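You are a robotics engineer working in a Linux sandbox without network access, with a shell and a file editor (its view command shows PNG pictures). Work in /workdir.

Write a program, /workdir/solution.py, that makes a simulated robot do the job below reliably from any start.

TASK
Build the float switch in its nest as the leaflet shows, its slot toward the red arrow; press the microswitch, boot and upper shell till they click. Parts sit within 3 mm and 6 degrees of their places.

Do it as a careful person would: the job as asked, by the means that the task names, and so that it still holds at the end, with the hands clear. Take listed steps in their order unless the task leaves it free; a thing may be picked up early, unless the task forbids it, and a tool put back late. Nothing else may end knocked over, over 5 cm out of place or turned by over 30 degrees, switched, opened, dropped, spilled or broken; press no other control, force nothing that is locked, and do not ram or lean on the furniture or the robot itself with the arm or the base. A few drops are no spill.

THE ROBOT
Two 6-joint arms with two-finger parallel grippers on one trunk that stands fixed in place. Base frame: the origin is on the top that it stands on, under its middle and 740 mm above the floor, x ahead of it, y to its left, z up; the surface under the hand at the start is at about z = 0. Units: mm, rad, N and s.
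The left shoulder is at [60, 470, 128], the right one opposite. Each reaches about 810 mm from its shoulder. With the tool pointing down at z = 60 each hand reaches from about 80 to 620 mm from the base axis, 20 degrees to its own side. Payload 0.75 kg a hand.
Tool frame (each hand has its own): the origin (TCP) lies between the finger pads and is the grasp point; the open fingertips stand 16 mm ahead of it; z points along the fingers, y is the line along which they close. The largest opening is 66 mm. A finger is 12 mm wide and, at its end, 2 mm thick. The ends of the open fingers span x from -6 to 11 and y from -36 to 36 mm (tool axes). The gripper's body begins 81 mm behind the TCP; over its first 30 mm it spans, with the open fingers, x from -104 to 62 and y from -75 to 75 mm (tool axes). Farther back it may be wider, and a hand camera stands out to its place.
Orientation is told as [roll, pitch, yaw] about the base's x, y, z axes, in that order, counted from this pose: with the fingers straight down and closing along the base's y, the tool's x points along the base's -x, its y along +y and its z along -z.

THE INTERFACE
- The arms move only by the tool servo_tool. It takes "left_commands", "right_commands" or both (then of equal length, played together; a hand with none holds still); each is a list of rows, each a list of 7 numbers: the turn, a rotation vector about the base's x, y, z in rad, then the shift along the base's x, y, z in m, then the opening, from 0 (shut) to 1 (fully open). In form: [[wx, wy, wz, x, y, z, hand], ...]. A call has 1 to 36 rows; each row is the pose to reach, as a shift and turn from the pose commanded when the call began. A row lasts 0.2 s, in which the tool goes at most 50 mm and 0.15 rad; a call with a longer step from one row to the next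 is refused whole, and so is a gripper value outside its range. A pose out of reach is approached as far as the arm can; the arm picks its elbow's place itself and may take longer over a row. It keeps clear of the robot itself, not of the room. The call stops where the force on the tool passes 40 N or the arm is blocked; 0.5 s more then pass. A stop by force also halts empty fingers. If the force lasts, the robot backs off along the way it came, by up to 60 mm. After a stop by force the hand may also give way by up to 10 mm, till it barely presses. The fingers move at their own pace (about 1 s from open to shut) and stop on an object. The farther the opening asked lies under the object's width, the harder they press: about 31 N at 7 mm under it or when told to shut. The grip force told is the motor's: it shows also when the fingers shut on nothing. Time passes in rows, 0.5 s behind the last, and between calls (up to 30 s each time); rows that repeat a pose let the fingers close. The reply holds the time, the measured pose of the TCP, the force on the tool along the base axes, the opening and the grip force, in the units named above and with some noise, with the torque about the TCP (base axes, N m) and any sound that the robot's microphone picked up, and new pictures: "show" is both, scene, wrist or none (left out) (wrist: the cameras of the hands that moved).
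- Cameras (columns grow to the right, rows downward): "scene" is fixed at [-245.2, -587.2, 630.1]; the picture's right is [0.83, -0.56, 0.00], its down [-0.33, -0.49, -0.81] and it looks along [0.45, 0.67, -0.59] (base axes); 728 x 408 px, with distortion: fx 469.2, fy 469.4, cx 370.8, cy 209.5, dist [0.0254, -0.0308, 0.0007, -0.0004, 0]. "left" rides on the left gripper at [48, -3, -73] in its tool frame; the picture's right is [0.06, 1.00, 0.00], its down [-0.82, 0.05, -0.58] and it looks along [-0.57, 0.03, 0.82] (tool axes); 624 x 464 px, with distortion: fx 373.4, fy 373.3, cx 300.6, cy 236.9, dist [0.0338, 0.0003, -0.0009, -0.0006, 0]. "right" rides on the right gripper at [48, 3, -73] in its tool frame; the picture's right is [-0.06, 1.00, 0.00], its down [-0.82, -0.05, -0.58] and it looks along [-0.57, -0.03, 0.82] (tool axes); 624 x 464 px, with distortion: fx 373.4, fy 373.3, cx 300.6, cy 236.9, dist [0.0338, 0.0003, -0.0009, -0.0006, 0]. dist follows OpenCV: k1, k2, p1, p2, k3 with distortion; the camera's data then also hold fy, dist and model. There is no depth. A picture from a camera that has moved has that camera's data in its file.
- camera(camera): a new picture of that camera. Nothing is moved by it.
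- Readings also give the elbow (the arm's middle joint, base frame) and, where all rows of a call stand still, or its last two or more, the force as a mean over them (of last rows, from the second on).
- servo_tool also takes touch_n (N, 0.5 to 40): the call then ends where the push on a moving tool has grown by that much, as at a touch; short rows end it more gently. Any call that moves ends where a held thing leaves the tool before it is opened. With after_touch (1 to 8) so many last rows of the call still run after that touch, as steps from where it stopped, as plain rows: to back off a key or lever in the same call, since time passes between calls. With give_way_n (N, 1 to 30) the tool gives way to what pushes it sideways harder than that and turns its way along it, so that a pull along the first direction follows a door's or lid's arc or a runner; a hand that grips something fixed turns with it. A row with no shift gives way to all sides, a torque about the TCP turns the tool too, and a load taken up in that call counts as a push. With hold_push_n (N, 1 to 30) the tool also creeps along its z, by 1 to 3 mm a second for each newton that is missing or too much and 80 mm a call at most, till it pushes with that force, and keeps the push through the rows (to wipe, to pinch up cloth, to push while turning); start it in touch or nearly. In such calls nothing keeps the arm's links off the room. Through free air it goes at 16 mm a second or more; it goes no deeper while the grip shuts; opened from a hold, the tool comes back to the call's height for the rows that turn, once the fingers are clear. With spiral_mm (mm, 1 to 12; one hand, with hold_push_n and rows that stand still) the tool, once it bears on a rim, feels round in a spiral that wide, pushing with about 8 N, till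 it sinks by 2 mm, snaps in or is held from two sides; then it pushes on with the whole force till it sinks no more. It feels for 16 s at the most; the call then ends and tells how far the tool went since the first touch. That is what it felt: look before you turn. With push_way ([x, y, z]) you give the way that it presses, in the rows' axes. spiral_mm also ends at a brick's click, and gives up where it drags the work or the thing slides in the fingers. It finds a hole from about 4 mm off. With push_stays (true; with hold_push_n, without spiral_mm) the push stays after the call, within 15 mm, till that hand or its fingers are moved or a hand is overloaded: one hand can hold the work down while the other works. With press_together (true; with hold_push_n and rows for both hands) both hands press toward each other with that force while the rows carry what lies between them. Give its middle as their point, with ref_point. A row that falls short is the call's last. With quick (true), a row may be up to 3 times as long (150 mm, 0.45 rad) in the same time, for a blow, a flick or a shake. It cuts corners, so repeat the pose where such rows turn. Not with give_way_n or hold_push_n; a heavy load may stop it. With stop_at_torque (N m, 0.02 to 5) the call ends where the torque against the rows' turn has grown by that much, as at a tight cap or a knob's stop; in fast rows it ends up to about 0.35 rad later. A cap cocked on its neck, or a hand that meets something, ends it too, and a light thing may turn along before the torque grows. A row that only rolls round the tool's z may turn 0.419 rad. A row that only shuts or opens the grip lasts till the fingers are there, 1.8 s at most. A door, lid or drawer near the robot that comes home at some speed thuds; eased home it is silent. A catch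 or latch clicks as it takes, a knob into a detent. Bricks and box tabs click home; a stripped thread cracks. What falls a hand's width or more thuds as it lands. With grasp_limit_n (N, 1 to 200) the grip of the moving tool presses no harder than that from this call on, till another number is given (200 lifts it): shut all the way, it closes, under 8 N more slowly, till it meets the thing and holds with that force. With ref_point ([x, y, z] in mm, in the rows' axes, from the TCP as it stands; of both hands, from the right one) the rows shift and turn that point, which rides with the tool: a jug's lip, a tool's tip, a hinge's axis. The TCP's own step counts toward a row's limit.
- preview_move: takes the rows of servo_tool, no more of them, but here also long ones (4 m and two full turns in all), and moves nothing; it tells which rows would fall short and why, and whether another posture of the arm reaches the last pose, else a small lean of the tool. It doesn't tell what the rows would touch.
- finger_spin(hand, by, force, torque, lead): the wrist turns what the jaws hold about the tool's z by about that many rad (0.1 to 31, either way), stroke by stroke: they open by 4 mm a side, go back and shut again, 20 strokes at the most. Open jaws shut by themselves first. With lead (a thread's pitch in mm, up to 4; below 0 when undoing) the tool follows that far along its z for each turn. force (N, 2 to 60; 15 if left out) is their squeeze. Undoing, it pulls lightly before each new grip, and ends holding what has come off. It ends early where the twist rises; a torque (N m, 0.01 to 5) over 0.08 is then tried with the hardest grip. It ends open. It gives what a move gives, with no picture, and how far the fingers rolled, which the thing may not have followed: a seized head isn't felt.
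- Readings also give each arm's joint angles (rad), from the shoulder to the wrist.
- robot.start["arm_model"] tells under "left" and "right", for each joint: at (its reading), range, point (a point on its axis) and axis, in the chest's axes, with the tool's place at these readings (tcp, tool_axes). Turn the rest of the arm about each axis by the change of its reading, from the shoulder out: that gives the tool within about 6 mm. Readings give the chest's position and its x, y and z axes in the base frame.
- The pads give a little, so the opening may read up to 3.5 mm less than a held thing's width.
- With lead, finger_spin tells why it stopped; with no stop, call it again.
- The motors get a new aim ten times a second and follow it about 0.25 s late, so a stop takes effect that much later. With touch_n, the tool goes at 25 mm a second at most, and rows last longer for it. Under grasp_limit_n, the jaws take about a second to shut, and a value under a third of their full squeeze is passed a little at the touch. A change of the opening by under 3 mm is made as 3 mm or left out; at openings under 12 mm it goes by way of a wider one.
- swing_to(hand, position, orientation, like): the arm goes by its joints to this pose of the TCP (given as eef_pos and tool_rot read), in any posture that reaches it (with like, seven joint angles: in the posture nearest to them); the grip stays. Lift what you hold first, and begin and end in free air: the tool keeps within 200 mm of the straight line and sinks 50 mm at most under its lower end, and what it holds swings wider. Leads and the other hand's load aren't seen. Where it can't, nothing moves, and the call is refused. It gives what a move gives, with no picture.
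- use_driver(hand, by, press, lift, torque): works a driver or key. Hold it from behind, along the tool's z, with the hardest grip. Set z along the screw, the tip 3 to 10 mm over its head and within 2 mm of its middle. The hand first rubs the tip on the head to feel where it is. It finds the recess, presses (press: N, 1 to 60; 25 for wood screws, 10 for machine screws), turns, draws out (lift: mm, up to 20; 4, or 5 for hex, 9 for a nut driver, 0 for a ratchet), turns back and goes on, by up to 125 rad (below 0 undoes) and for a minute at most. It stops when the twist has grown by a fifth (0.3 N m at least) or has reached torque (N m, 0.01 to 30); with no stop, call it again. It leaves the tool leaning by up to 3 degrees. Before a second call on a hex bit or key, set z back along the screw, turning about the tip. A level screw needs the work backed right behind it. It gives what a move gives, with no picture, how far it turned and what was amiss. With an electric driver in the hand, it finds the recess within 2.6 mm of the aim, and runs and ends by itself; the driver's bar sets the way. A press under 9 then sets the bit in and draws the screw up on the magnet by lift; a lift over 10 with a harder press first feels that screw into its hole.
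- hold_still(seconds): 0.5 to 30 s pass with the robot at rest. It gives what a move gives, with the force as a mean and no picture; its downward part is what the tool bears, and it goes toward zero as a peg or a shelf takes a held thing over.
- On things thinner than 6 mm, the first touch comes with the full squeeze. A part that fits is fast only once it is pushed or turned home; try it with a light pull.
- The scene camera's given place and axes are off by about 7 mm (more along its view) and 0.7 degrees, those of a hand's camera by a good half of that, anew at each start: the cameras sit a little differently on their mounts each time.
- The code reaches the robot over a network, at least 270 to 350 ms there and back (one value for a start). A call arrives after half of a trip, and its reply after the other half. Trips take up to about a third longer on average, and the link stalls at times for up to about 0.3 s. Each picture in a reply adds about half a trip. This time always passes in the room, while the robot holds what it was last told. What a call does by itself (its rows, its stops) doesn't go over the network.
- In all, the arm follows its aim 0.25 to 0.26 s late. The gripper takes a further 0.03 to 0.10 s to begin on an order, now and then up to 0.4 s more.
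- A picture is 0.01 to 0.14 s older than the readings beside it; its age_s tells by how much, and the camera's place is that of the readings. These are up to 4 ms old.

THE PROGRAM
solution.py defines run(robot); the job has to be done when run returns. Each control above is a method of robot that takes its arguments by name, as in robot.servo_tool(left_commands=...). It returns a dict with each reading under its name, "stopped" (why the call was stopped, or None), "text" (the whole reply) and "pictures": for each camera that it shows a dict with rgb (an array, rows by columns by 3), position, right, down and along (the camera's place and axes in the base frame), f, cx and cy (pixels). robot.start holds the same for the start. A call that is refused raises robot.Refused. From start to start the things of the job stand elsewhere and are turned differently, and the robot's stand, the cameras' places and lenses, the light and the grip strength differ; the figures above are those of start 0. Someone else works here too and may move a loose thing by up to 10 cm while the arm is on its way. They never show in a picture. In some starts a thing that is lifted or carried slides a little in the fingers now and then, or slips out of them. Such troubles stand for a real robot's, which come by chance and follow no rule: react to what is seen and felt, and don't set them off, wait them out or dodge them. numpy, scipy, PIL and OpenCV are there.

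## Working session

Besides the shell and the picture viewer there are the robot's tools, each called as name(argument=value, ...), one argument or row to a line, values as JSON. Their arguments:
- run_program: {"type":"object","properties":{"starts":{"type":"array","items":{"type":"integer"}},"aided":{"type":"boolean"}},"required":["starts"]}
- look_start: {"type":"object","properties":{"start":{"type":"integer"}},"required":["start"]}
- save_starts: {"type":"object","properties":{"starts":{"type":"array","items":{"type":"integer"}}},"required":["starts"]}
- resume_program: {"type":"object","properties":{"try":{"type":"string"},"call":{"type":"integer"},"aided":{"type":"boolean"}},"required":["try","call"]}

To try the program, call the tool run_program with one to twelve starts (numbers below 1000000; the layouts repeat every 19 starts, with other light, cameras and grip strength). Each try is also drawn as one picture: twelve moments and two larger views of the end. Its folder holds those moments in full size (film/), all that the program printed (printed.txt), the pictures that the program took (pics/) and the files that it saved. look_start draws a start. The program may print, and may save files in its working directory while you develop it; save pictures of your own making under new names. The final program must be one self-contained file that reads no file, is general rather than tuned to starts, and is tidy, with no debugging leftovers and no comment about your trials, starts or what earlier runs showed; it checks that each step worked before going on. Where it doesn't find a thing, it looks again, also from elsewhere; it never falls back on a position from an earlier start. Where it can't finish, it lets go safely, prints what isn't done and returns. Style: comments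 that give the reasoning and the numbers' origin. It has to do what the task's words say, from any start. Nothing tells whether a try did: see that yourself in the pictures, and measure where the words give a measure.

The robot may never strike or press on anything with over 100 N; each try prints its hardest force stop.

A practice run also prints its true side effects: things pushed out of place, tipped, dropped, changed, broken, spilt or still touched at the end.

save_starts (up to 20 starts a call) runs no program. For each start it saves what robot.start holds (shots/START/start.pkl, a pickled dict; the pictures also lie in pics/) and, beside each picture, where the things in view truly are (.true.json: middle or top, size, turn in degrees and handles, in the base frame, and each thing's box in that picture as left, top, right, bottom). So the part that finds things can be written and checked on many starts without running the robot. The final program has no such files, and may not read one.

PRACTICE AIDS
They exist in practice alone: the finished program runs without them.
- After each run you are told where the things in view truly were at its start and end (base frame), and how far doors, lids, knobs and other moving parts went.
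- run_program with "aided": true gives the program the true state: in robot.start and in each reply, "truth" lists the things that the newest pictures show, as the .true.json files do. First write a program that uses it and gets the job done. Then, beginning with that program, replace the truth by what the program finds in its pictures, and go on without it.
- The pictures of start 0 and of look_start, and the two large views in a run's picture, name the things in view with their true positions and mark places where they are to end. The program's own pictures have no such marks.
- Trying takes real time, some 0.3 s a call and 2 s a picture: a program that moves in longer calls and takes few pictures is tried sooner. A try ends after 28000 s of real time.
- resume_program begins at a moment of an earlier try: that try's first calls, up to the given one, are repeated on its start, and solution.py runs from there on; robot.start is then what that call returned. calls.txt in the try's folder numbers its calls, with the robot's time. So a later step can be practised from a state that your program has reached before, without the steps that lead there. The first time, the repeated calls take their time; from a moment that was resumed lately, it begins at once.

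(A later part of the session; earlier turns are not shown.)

View /workdir/tmp/ends41.png

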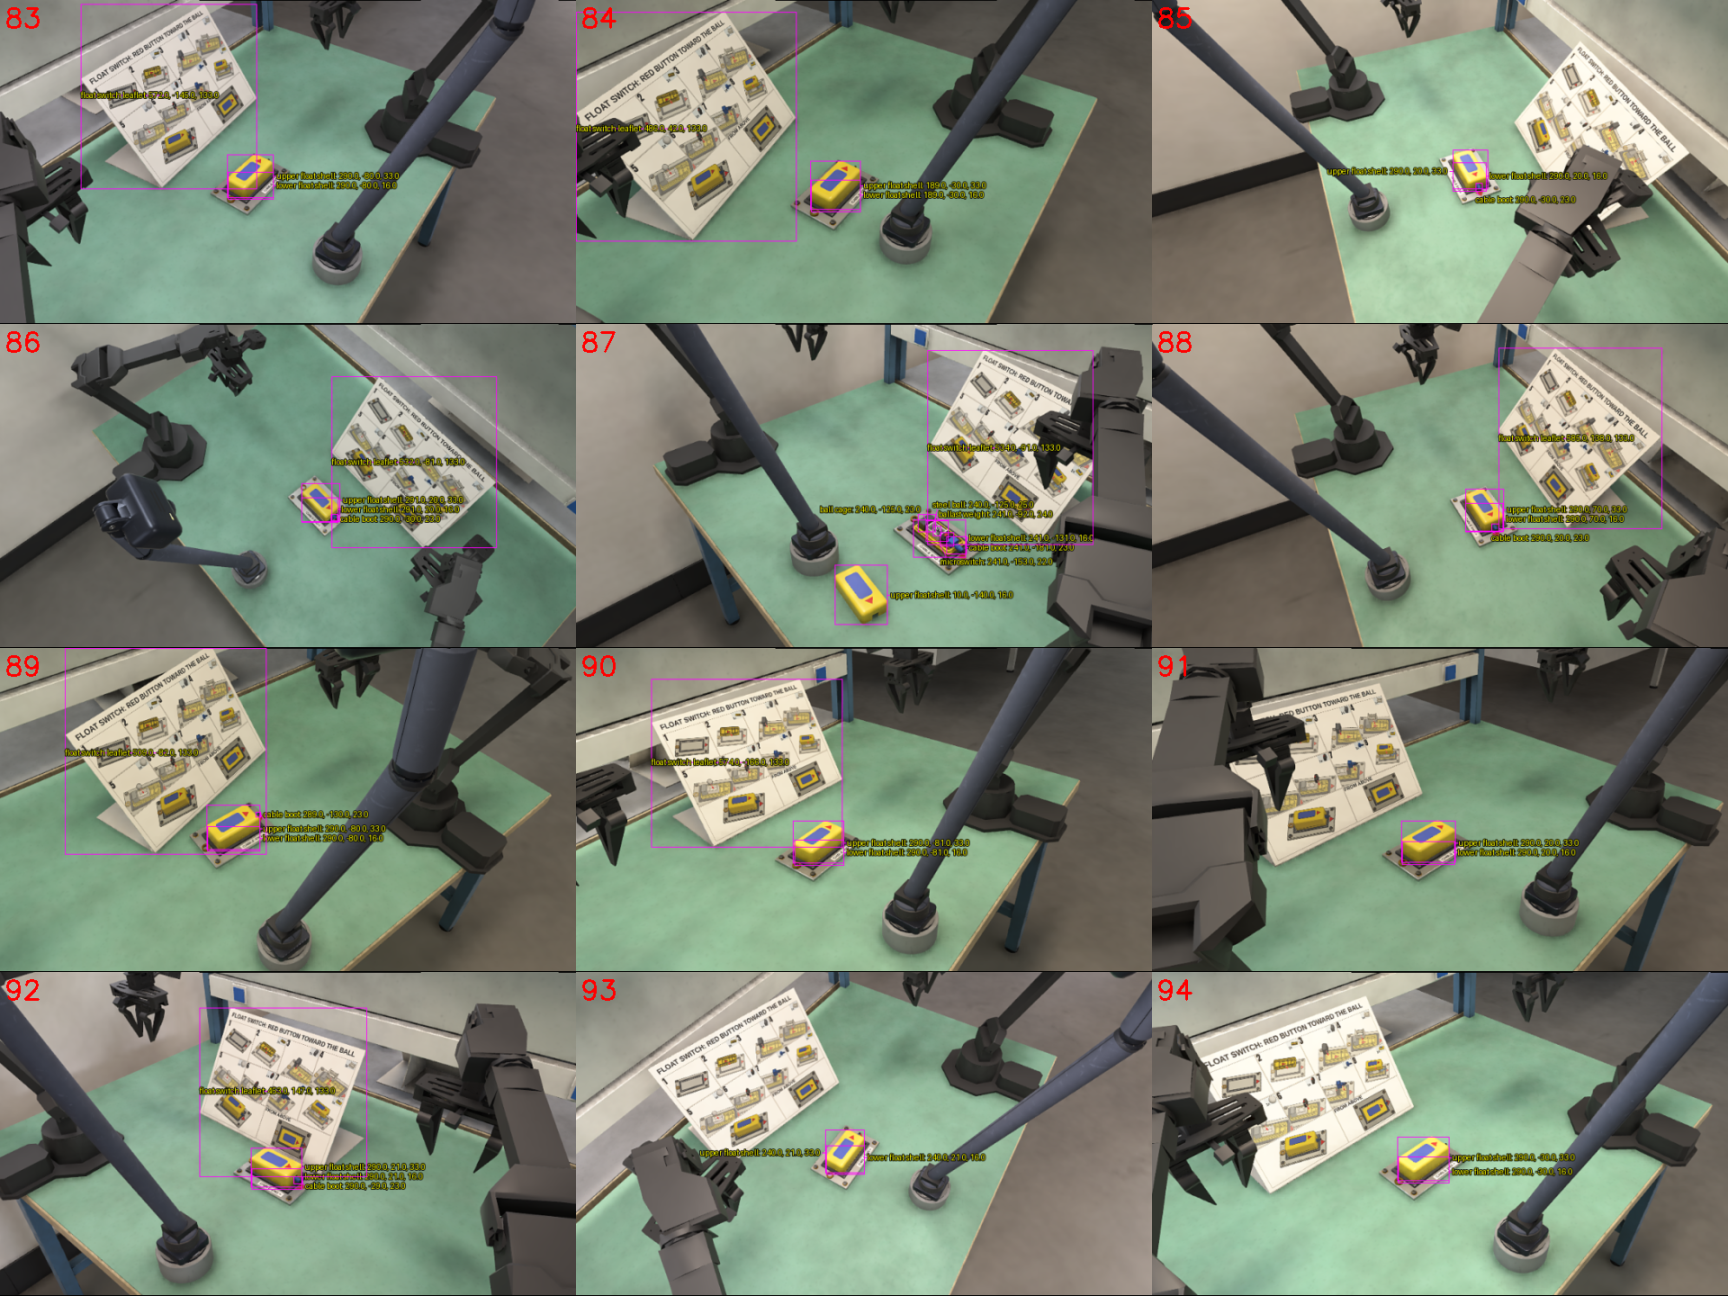

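View /workdir/runs/041_start88/film.png

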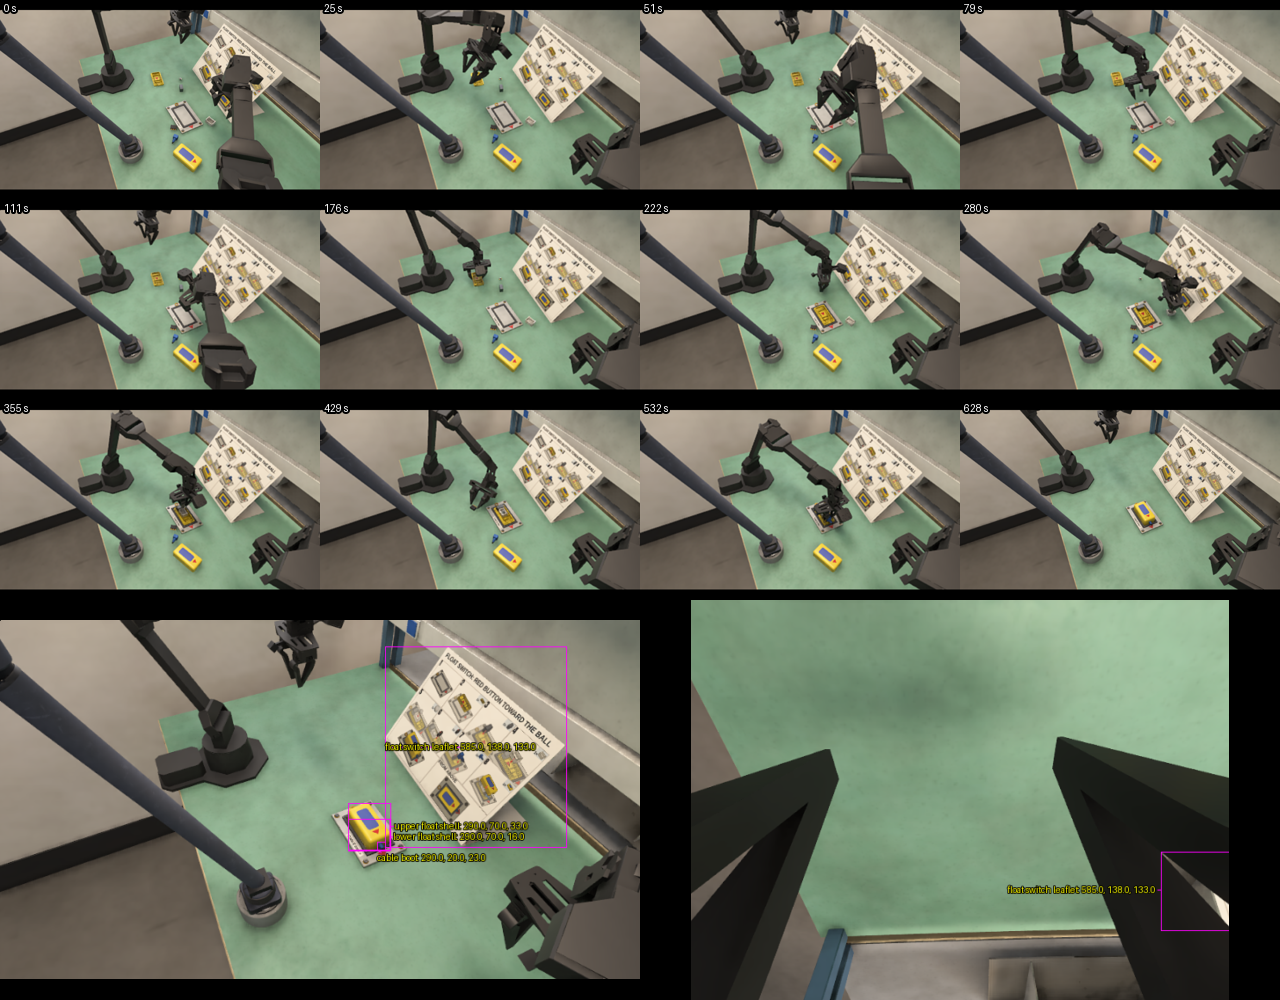

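run_program(
  starts=[106,95,96,97,98,99,100,101,102,103,104,105],
  aided=false,
)

```text
start 106: the program ran to its end; ended at 730 s after 224 calls; force stops 0; side effects: none; picture: runs/047_start106/film.png
truly, at the start (base frame, mm): lower float shell middle [340.0, -69.0, 8.0], turned 88.0 degrees; ballast weight middle [198.0, 7.0, 12.0], turned 65.0 degrees; ball cage middle [271.0, 161.0, 11.0], turned -5.0 degrees; steel ball middle [255.0, -90.0, 18.0], turned -41.0 degrees; microswitch middle [145.0, -157.0, 6.0], turned 176.0 degrees; cable boot middle [230.0, -302.0, 11.0], turned -107.0 degrees; upper float shell middle [10.0, -135.0, 16.0], turned -96.0 degrees; float switch leaflet middle [534.0, -91.0, 133.0], turned -100.0 degrees
truly, at the end (base frame, mm): lower float shell middle [239.0, -131.0, 16.0], turned -90.0 degrees; ballast weight middle [239.0, -92.0, 24.0], turned 90.0 degrees; ball cage middle [239.0, -124.0, 23.0], turned 90.0 degrees; microswitch middle [239.0, -153.0, 22.0], turned -90.0 degrees; cable boot middle [239.0, -181.0, 23.0], turned -90.0 degrees; upper float shell middle [239.0, -131.0, 33.0], turned -90.0 degrees; float switch leaflet middle [534.0, -91.0, 133.0], turned -100.0 degrees
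The float switch is built.

start 95: the program ran to its end; ended at 640 s after 210 calls; force stops 0; side effects: none; picture: runs/047_start95/film.png
truly, at the start (base frame, mm): lower float shell middle [295.0, 298.0, 8.0], turned 148.0 degrees; ballast weight middle [144.0, 75.0, 12.0], turned -133.0 degrees; ball cage middle [314.0, 195.0, 11.0], turned 143.0 degrees; steel ball middle [375.0, 87.0, 10.0], turned 2.0 degrees; microswitch middle [116.0, -96.0, 6.0], turned -163.0 degrees; cable boot middle [152.0, -3.0, 11.0], turned -58.0 degrees; upper float shell middle [128.0, -251.0, 16.0], turned -153.0 degrees; float switch leaflet middle [545.0, 31.0, 133.0], turned -92.0 degrees
truly, at the end (base frame, mm): lower float shell middle [240.0, 20.0, 16.0], turned -90.0 degrees; ballast weight middle [239.0, 59.0, 24.0], turned 90.0 degrees; ball cage middle [240.0, 27.0, 23.0], turned 90.0 degrees; steel ball middle [239.0, 27.0, 25.0], turned 91.0 degrees; microswitch middle [240.0, -2.0, 22.0], turned -90.0 degrees; cable boot middle [240.0, -30.0, 23.0], turned -90.0 degrees; upper float shell middle [240.0, 20.0, 33.0], turned -90.0 degrees
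The float switch is built.

start 96: the program ran to its end; ended at 618 s after 196 calls; force stops 0; side effects: none; picture: runs/047_start96/film.png
truly, at the start (base frame, mm): lower float shell middle [175.0, 84.0, 8.0], turned 126.0 degrees; ballast weight middle [378.0, -30.0, 12.0], turned -66.0 degrees; ball cage middle [406.0, -93.0, 11.0], turned -73.0 degrees; steel ball middle [271.0, 194.0, 10.0], turned -48.0 degrees; microswitch middle [331.0, -82.0, 6.0], turned -173.0 degrees; cable boot middle [385.0, -174.0, 11.0], turned -142.0 degrees; upper float shell middle [187.0, -126.0, 16.0], turned 168.0 degrees; float switch leaflet middle [551.0, 114.0, 133.0], turned -87.0 degrees
truly, at the end (base frame, mm): lower float shell middle [291.0, 21.0, 16.0], turned -90.0 degrees; ballast weight middle [290.0, 60.0, 24.0], turned -90.0 degrees; ball cage middle [290.0, 28.0, 23.0], turned -90.0 degrees; steel ball middle [291.0, 27.0, 25.0], turned -138.0 degrees; microswitch middle [291.0, -2.0, 22.0], turned -90.0 degrees; cable boot middle [291.0, -29.0, 23.0], turned -90.0 degrees; upper float shell middle [291.0, 21.0, 33.0], turned -90.0 degrees; float switch leaflet middle [551.0, 114.0, 133.0], turned -87.0 degrees
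The float switch is built.

start 97: the program ran to its end; ended at 608 s after 188 calls; force stops 0; side effects: none; picture: runs/047_start97/film.png
truly, at the start (base frame, mm): lower float shell middle [163.0, 131.0, 8.0], turned 163.0 degrees; ballast weight middle [331.0, 133.0, 12.0], turned 69.0 degrees; ball cage middle [384.0, -2.0, 11.0], turned 170.0 degrees; steel ball middle [387.0, 108.0, 10.0], turned 152.0 degrees; microswitch middle [203.0, -174.0, 6.0], turned -58.0 degrees; cable boot middle [334.0, -78.0, 11.0], turned 28.0 degrees; upper float shell middle [151.0, -15.0, 16.0], turned 141.0 degrees; float switch leaflet middle [597.0, 36.0, 133.0], turned -97.0 degrees
truly, at the end (base frame, mm): lower float shell middle [290.0, 20.0, 16.0], turned -90.0 degrees; ballast weight middle [290.0, 59.0, 24.0], turned -90.0 degrees; ball cage middle [289.0, 26.0, 23.0], turned 90.0 degrees; steel ball middle [289.0, 26.0, 25.0], turned 64.0 degrees; microswitch middle [290.0, -3.0, 22.0], turned -90.0 degrees; cable boot middle [290.0, -30.0, 23.0], turned -90.0 degrees; upper float shell middle [290.0, 20.0, 33.0], turned -90.0 degrees
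The float switch is built.

start 98: the program ran to its end; ended at 741 s after 231 calls; force stops 0; side effects: none; picture: runs/047_start98/film.png
truly, at the start (base frame, mm): lower float shell middle [186.0, 217.0, 8.0], turned -5.0 degrees; ballast weight middle [343.0, 218.0, 12.0], turned 102.0 degrees; ball cage middle [292.0, -98.0, 11.0], turned -76.0 degrees; steel ball middle [390.0, 95.0, 10.0], turned 155.0 degrees; microswitch middle [201.0, -254.0, 6.0], turned -25.0 degrees; cable boot middle [161.0, 110.0, 11.0], turned -155.0 degrees; upper float shell middle [129.0, -140.0, 16.0], turned 23.0 degrees; float switch leaflet middle [555.0, 128.0, 133.0], turned -91.0 degrees
truly, at the end (base frame, mm): lower float shell middle [290.0, 70.0, 16.0], turned -90.0 degrees; ballast weight middle [290.0, 108.0, 24.0], turned 90.0 degrees; ball cage middle [291.0, 76.0, 23.0], turned -90.0 degrees; steel ball middle [291.0, 76.0, 25.0], turned -116.0 degrees; microswitch middle [290.0, 47.0, 22.0], turned -90.0 degrees; cable boot middle [290.0, 20.0, 23.0], turned -90.0 degrees; upper float shell middle [290.0, 70.0, 33.0], turned -90.0 degrees; float switch leaflet middle [555.0, 128.0, 133.0], turned -91.0 degrees
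Trying again: the microswitch lies elsewhere than was thought.
The float switch is built.

start 99: the program ran to its end; ended at 263 s after 61 calls; force stops 0; side effects: none; picture: runs/047_start99/film.png
truly, at the start (base frame, mm): lower float shell middle [123.0, 303.0, 8.0], turned 132.0 degrees; ballast weight middle [159.0, 69.0, 12.0], turned -96.0 degrees; ball cage middle [101.0, 14.0, 11.0], turned -25.0 degrees; steel ball middle [112.0, 119.0, 10.0], turned -90.0 degrees; microswitch middle [297.0, 172.0, 6.0], turned -12.0 degrees; cable boot middle [305.0, -72.0, 11.0], turned 11.0 degrees; upper float shell middle [136.0, -179.0, 16.0], turned -126.0 degrees; float switch leaflet middle [463.0, 142.0, 133.0], turned -94.0 degrees
truly, at the end (base frame, mm): lower float shell middle [240.0, 70.0, 16.0], turned -90.0 degrees; ballast weight middle [159.0, 69.0, 12.0], turned -96.0 degrees; ball cage middle [101.0, 14.0, 11.0], turned -25.0 degrees; steel ball middle [112.0, 119.0, 10.0], turned -90.0 degrees; microswitch middle [297.0, 172.0, 6.0], turned -12.0 degrees; cable boot middle [305.0, -72.0, 11.0], turned 11.0 degrees; upper float shell middle [136.0, -179.0, 16.0], turned -126.0 degrees; float switch leaflet middle [463.0, 142.0, 133.0], turned -94.0 degrees
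Trying again: the left arm stopped short: stopped in row 7 (left hand): the held thing left the tool; the commanded pose is now the measured one.
Trying again: no hand can take the lower shell.
Trying again: no hand can take the lower shell.
Trying again: no hand can take the lower shell.
Trying again: no hand can take the lower shell.
Trying again: no hand can take the lower shell.
Trying again: no hand can take the lower shell.
Trying again: no hand can take the lower shell.
Trying again: no hand can take the lower shell.
Trying again: no hand can take the lower shell.
Not done, as the lower shell would not go in. Still to go in: lower shell, weight, cage, ball, microswitch, boot, upper shell.

start 100: the program ran to its end; ended at 607 s after 188 calls; force stops 0; side effects: none; picture: runs/047_start100/film.png
truly, at the start (base frame, mm): lower float shell middle [295.0, 279.0, 8.0], turned -170.0 degrees; ballast weight middle [374.0, 136.0, 12.0], turned -28.0 degrees; ball cage middle [214.0, 91.0, 11.0], turned -31.0 degrees; steel ball middle [386.0, 7.0, 10.0], turned -131.0 degrees; microswitch middle [338.0, -135.0, 6.0], turned 36.0 degrees; cable boot middle [159.0, -56.0, 11.0], turned -161.0 degrees; upper float shell middle [310.0, -263.0, 16.0], turned -174.0 degrees; float switch leaflet middle [588.0, -107.0, 133.0], turned -78.0 degrees
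truly, at the end (base frame, mm): lower float shell middle [290.0, -30.0, 16.0], turned -90.0 degrees; ballast weight middle [290.0, 8.0, 24.0], turned -90.0 degrees; ball cage middle [290.0, -23.0, 23.0], turned -90.0 degrees; steel ball middle [291.0, -24.0, 25.0], turned -40.0 degrees; microswitch middle [290.0, -53.0, 22.0], turned -90.0 degrees; cable boot middle [290.0, -80.0, 23.0], turned -90.0 degrees; upper float shell middle [290.0, -30.0, 33.0], turned -90.0 degrees
The float switch is built.

start 101: the program ran to its end; ended at 903 s after 273 calls; force stops 0; side effects: none; picture: runs/047_start101/film.png
truly, at the start (base frame, mm): lower float shell middle [348.0, 206.0, 8.0], turned -123.0 degrees; ballast weight middle [305.0, 331.0, 12.0], turned -49.0 degrees; ball cage middle [363.0, 34.0, 11.0], turned -113.0 degrees; steel ball middle [64.0, 123.0, 10.0], turned 35.0 degrees; microswitch middle [101.0, -39.0, 6.0], turned -109.0 degrees; cable boot middle [384.0, -25.0, 11.0], turned -14.0 degrees; upper float shell middle [265.0, -179.0, 16.0], turned -170.0 degrees; float switch leaflet middle [535.0, 4.0, 133.0], turned -87.0 degrees
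truly, at the end (base frame, mm): lower float shell middle [241.0, 71.0, 16.0], turned -90.0 degrees; ballast weight middle [241.0, 110.0, 24.0], turned -90.0 degrees; ball cage middle [240.0, 78.0, 23.0], turned -90.0 degrees; steel ball middle [241.0, 77.0, 25.0], turned -54.0 degrees; microswitch middle [241.0, 48.0, 22.0], turned -90.0 degrees; cable boot middle [241.0, 21.0, 23.0], turned -90.0 degrees; upper float shell middle [241.0, 71.0, 33.0], turned -90.0 degrees
Trying again: something keeps the fingers from the microswitch.
Trying again: something keeps the fingers from the microswitch.
Trying again: something keeps the fingers from the microswitch.
Trying again: something keeps the fingers from the microswitch.
Trying again: something keeps the fingers from the microswitch.
Trying again: something keeps the fingers from the microswitch.
Trying again: something keeps the fingers from the microswitch.
Trying again: the upper shell lies elsewhere than was thought.
The float switch is built.

start 102: the program ran to its end; ended at 605 s after 195 calls; force stops 0; side effects: none; picture: runs/047_start102/film.png
truly, at the start (base frame, mm): lower float shell middle [290.0, 196.0, 8.0], turned -32.0 degrees; ballast weight middle [133.0, 75.0, 12.0], turned 165.0 degrees; ball cage middle [398.0, -122.0, 11.0], turned 40.0 degrees; steel ball middle [172.0, 18.0, 10.0], turned 2.0 degrees; microswitch middle [309.0, -178.0, 6.0], turned 96.0 degrees; cable boot middle [341.0, -285.0, 11.0], turned -140.0 degrees; upper float shell middle [120.0, -162.0, 16.0], turned 43.0 degrees; float switch leaflet middle [572.0, -145.0, 133.0], turned -85.0 degrees
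truly, at the end (base frame, mm): lower float shell middle [289.0, -80.0, 16.0], turned -90.0 degrees; ballast weight middle [289.0, -41.0, 24.0], turned 90.0 degrees; microswitch middle [289.0, -103.0, 22.0], turned -90.0 degrees; cable boot middle [289.0, -130.0, 23.0], turned -90.0 degrees; upper float shell middle [289.0, -80.0, 33.0], turned -90.0 degrees; float switch leaflet middle [572.0, -145.0, 133.0], turned -85.0 degrees
The float switch is built.

start 103: the program ran to its end; ended at 793 s after 240 calls; force stops 0; side effects: none; picture: runs/047_start103/film.png
truly, at the start (base frame, mm): lower float shell middle [42.0, 141.0, 8.0], turned 5.0 degrees; ballast weight middle [294.0, 206.0, 12.0], turned -115.0 degrees; ball cage middle [186.0, 86.0, 11.0], turned 4.0 degrees; steel ball middle [84.0, 14.0, 10.0], turned 72.0 degrees; microswitch middle [310.0, 66.0, 6.0], turned -160.0 degrees; cable boot middle [270.0, -236.0, 11.0], turned -159.0 degrees; upper float shell middle [120.0, -204.0, 16.0], turned 109.0 degrees; float switch leaflet middle [486.0, 42.0, 133.0], turned -78.0 degrees
truly, at the end (base frame, mm): lower float shell middle [190.0, -29.0, 16.0], turned -90.0 degrees; ball cage middle [190.0, -23.0, 23.0], turned 90.0 degrees; microswitch middle [190.0, -52.0, 22.0], turned -90.0 degrees; cable boot middle [190.0, -79.0, 23.0], turned -90.0 degrees; upper float shell middle [190.0, -29.0, 33.0], turned -90.0 degrees; float switch leaflet middle [486.0, 42.0, 133.0], turned -78.0 degrees
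The float switch is built.

start 104: the program ran to its end; ended at 639 s after 203 calls; force stops 0; side effects: none; picture: runs/047_start104/film.png
truly, at the start (base frame, mm): lower float shell middle [145.0, 45.0, 8.0], turned -118.0 degrees; ballast weight middle [376.0, 31.0, 12.0], turned -86.0 degrees; ball cage middle [214.0, 262.0, 11.0], turned 88.0 degrees; steel ball middle [300.0, 192.0, 10.0], turned -111.0 degrees; microswitch middle [346.0, 191.0, 6.0], turned 77.0 degrees; cable boot middle [99.0, -68.0, 11.0], turned 42.0 degrees; upper float shell middle [184.0, -235.0, 16.0], turned 151.0 degrees; float switch leaflet middle [587.0, -62.0, 133.0], turned -96.0 degrees
truly, at the end (base frame, mm): lower float shell middle [290.0, 20.0, 16.0], turned -90.0 degrees; ballast weight middle [290.0, 59.0, 24.0], turned -90.0 degrees; ball cage middle [291.0, 27.0, 23.0], turned 90.0 degrees; steel ball middle [290.0, 28.0, 25.0], turned 159.0 degrees; microswitch middle [290.0, -2.0, 22.0], turned -90.0 degrees; cable boot middle [290.0, -30.0, 23.0], turned -91.0 degrees; upper float shell middle [290.0, 20.0, 33.0], turned -90.0 degrees
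The float switch is built.

start 105: the program ran to its end; ended at 617 s after 188 calls; force stops 0; side effects: none; picture: runs/047_start105/film.png
truly, at the start (base frame, mm): lower float shell middle [207.0, 284.0, 8.0], turned -179.0 degrees; ballast weight middle [267.0, 185.0, 12.0], turned -66.0 degrees; ball cage middle [346.0, 153.0, 11.0], turned 79.0 degrees; steel ball middle [388.0, 37.0, 10.0], turned 15.0 degrees; microswitch middle [287.0, -148.0, 6.0], turned 18.0 degrees; cable boot middle [250.0, -235.0, 11.0], turned 112.0 degrees; upper float shell middle [360.0, -155.0, 16.0], turned -84.0 degrees; float switch leaflet middle [532.0, -81.0, 133.0], turned -93.0 degrees
truly, at the end (base frame, mm): lower float shell middle [290.0, 21.0, 16.0], turned -90.0 degrees; ballast weight middle [289.0, 59.0, 24.0], turned -90.0 degrees; ball cage middle [289.0, 28.0, 23.0], turned 90.0 degrees; steel ball middle [288.0, 26.0, 25.0], turned 106.0 degrees; microswitch middle [289.0, -2.0, 22.0], turned -90.0 degrees; cable boot middle [289.0, -29.0, 23.0], turned -90.0 degrees; upper float shell middle [290.0, 21.0, 33.0], turned -90.0 degrees; float switch leaflet middle [532.0, -81.0, 133.0], turned -93.0 degrees
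Trying again: the lower shell lies elsewhere than was thought.
The float switch is built.
```

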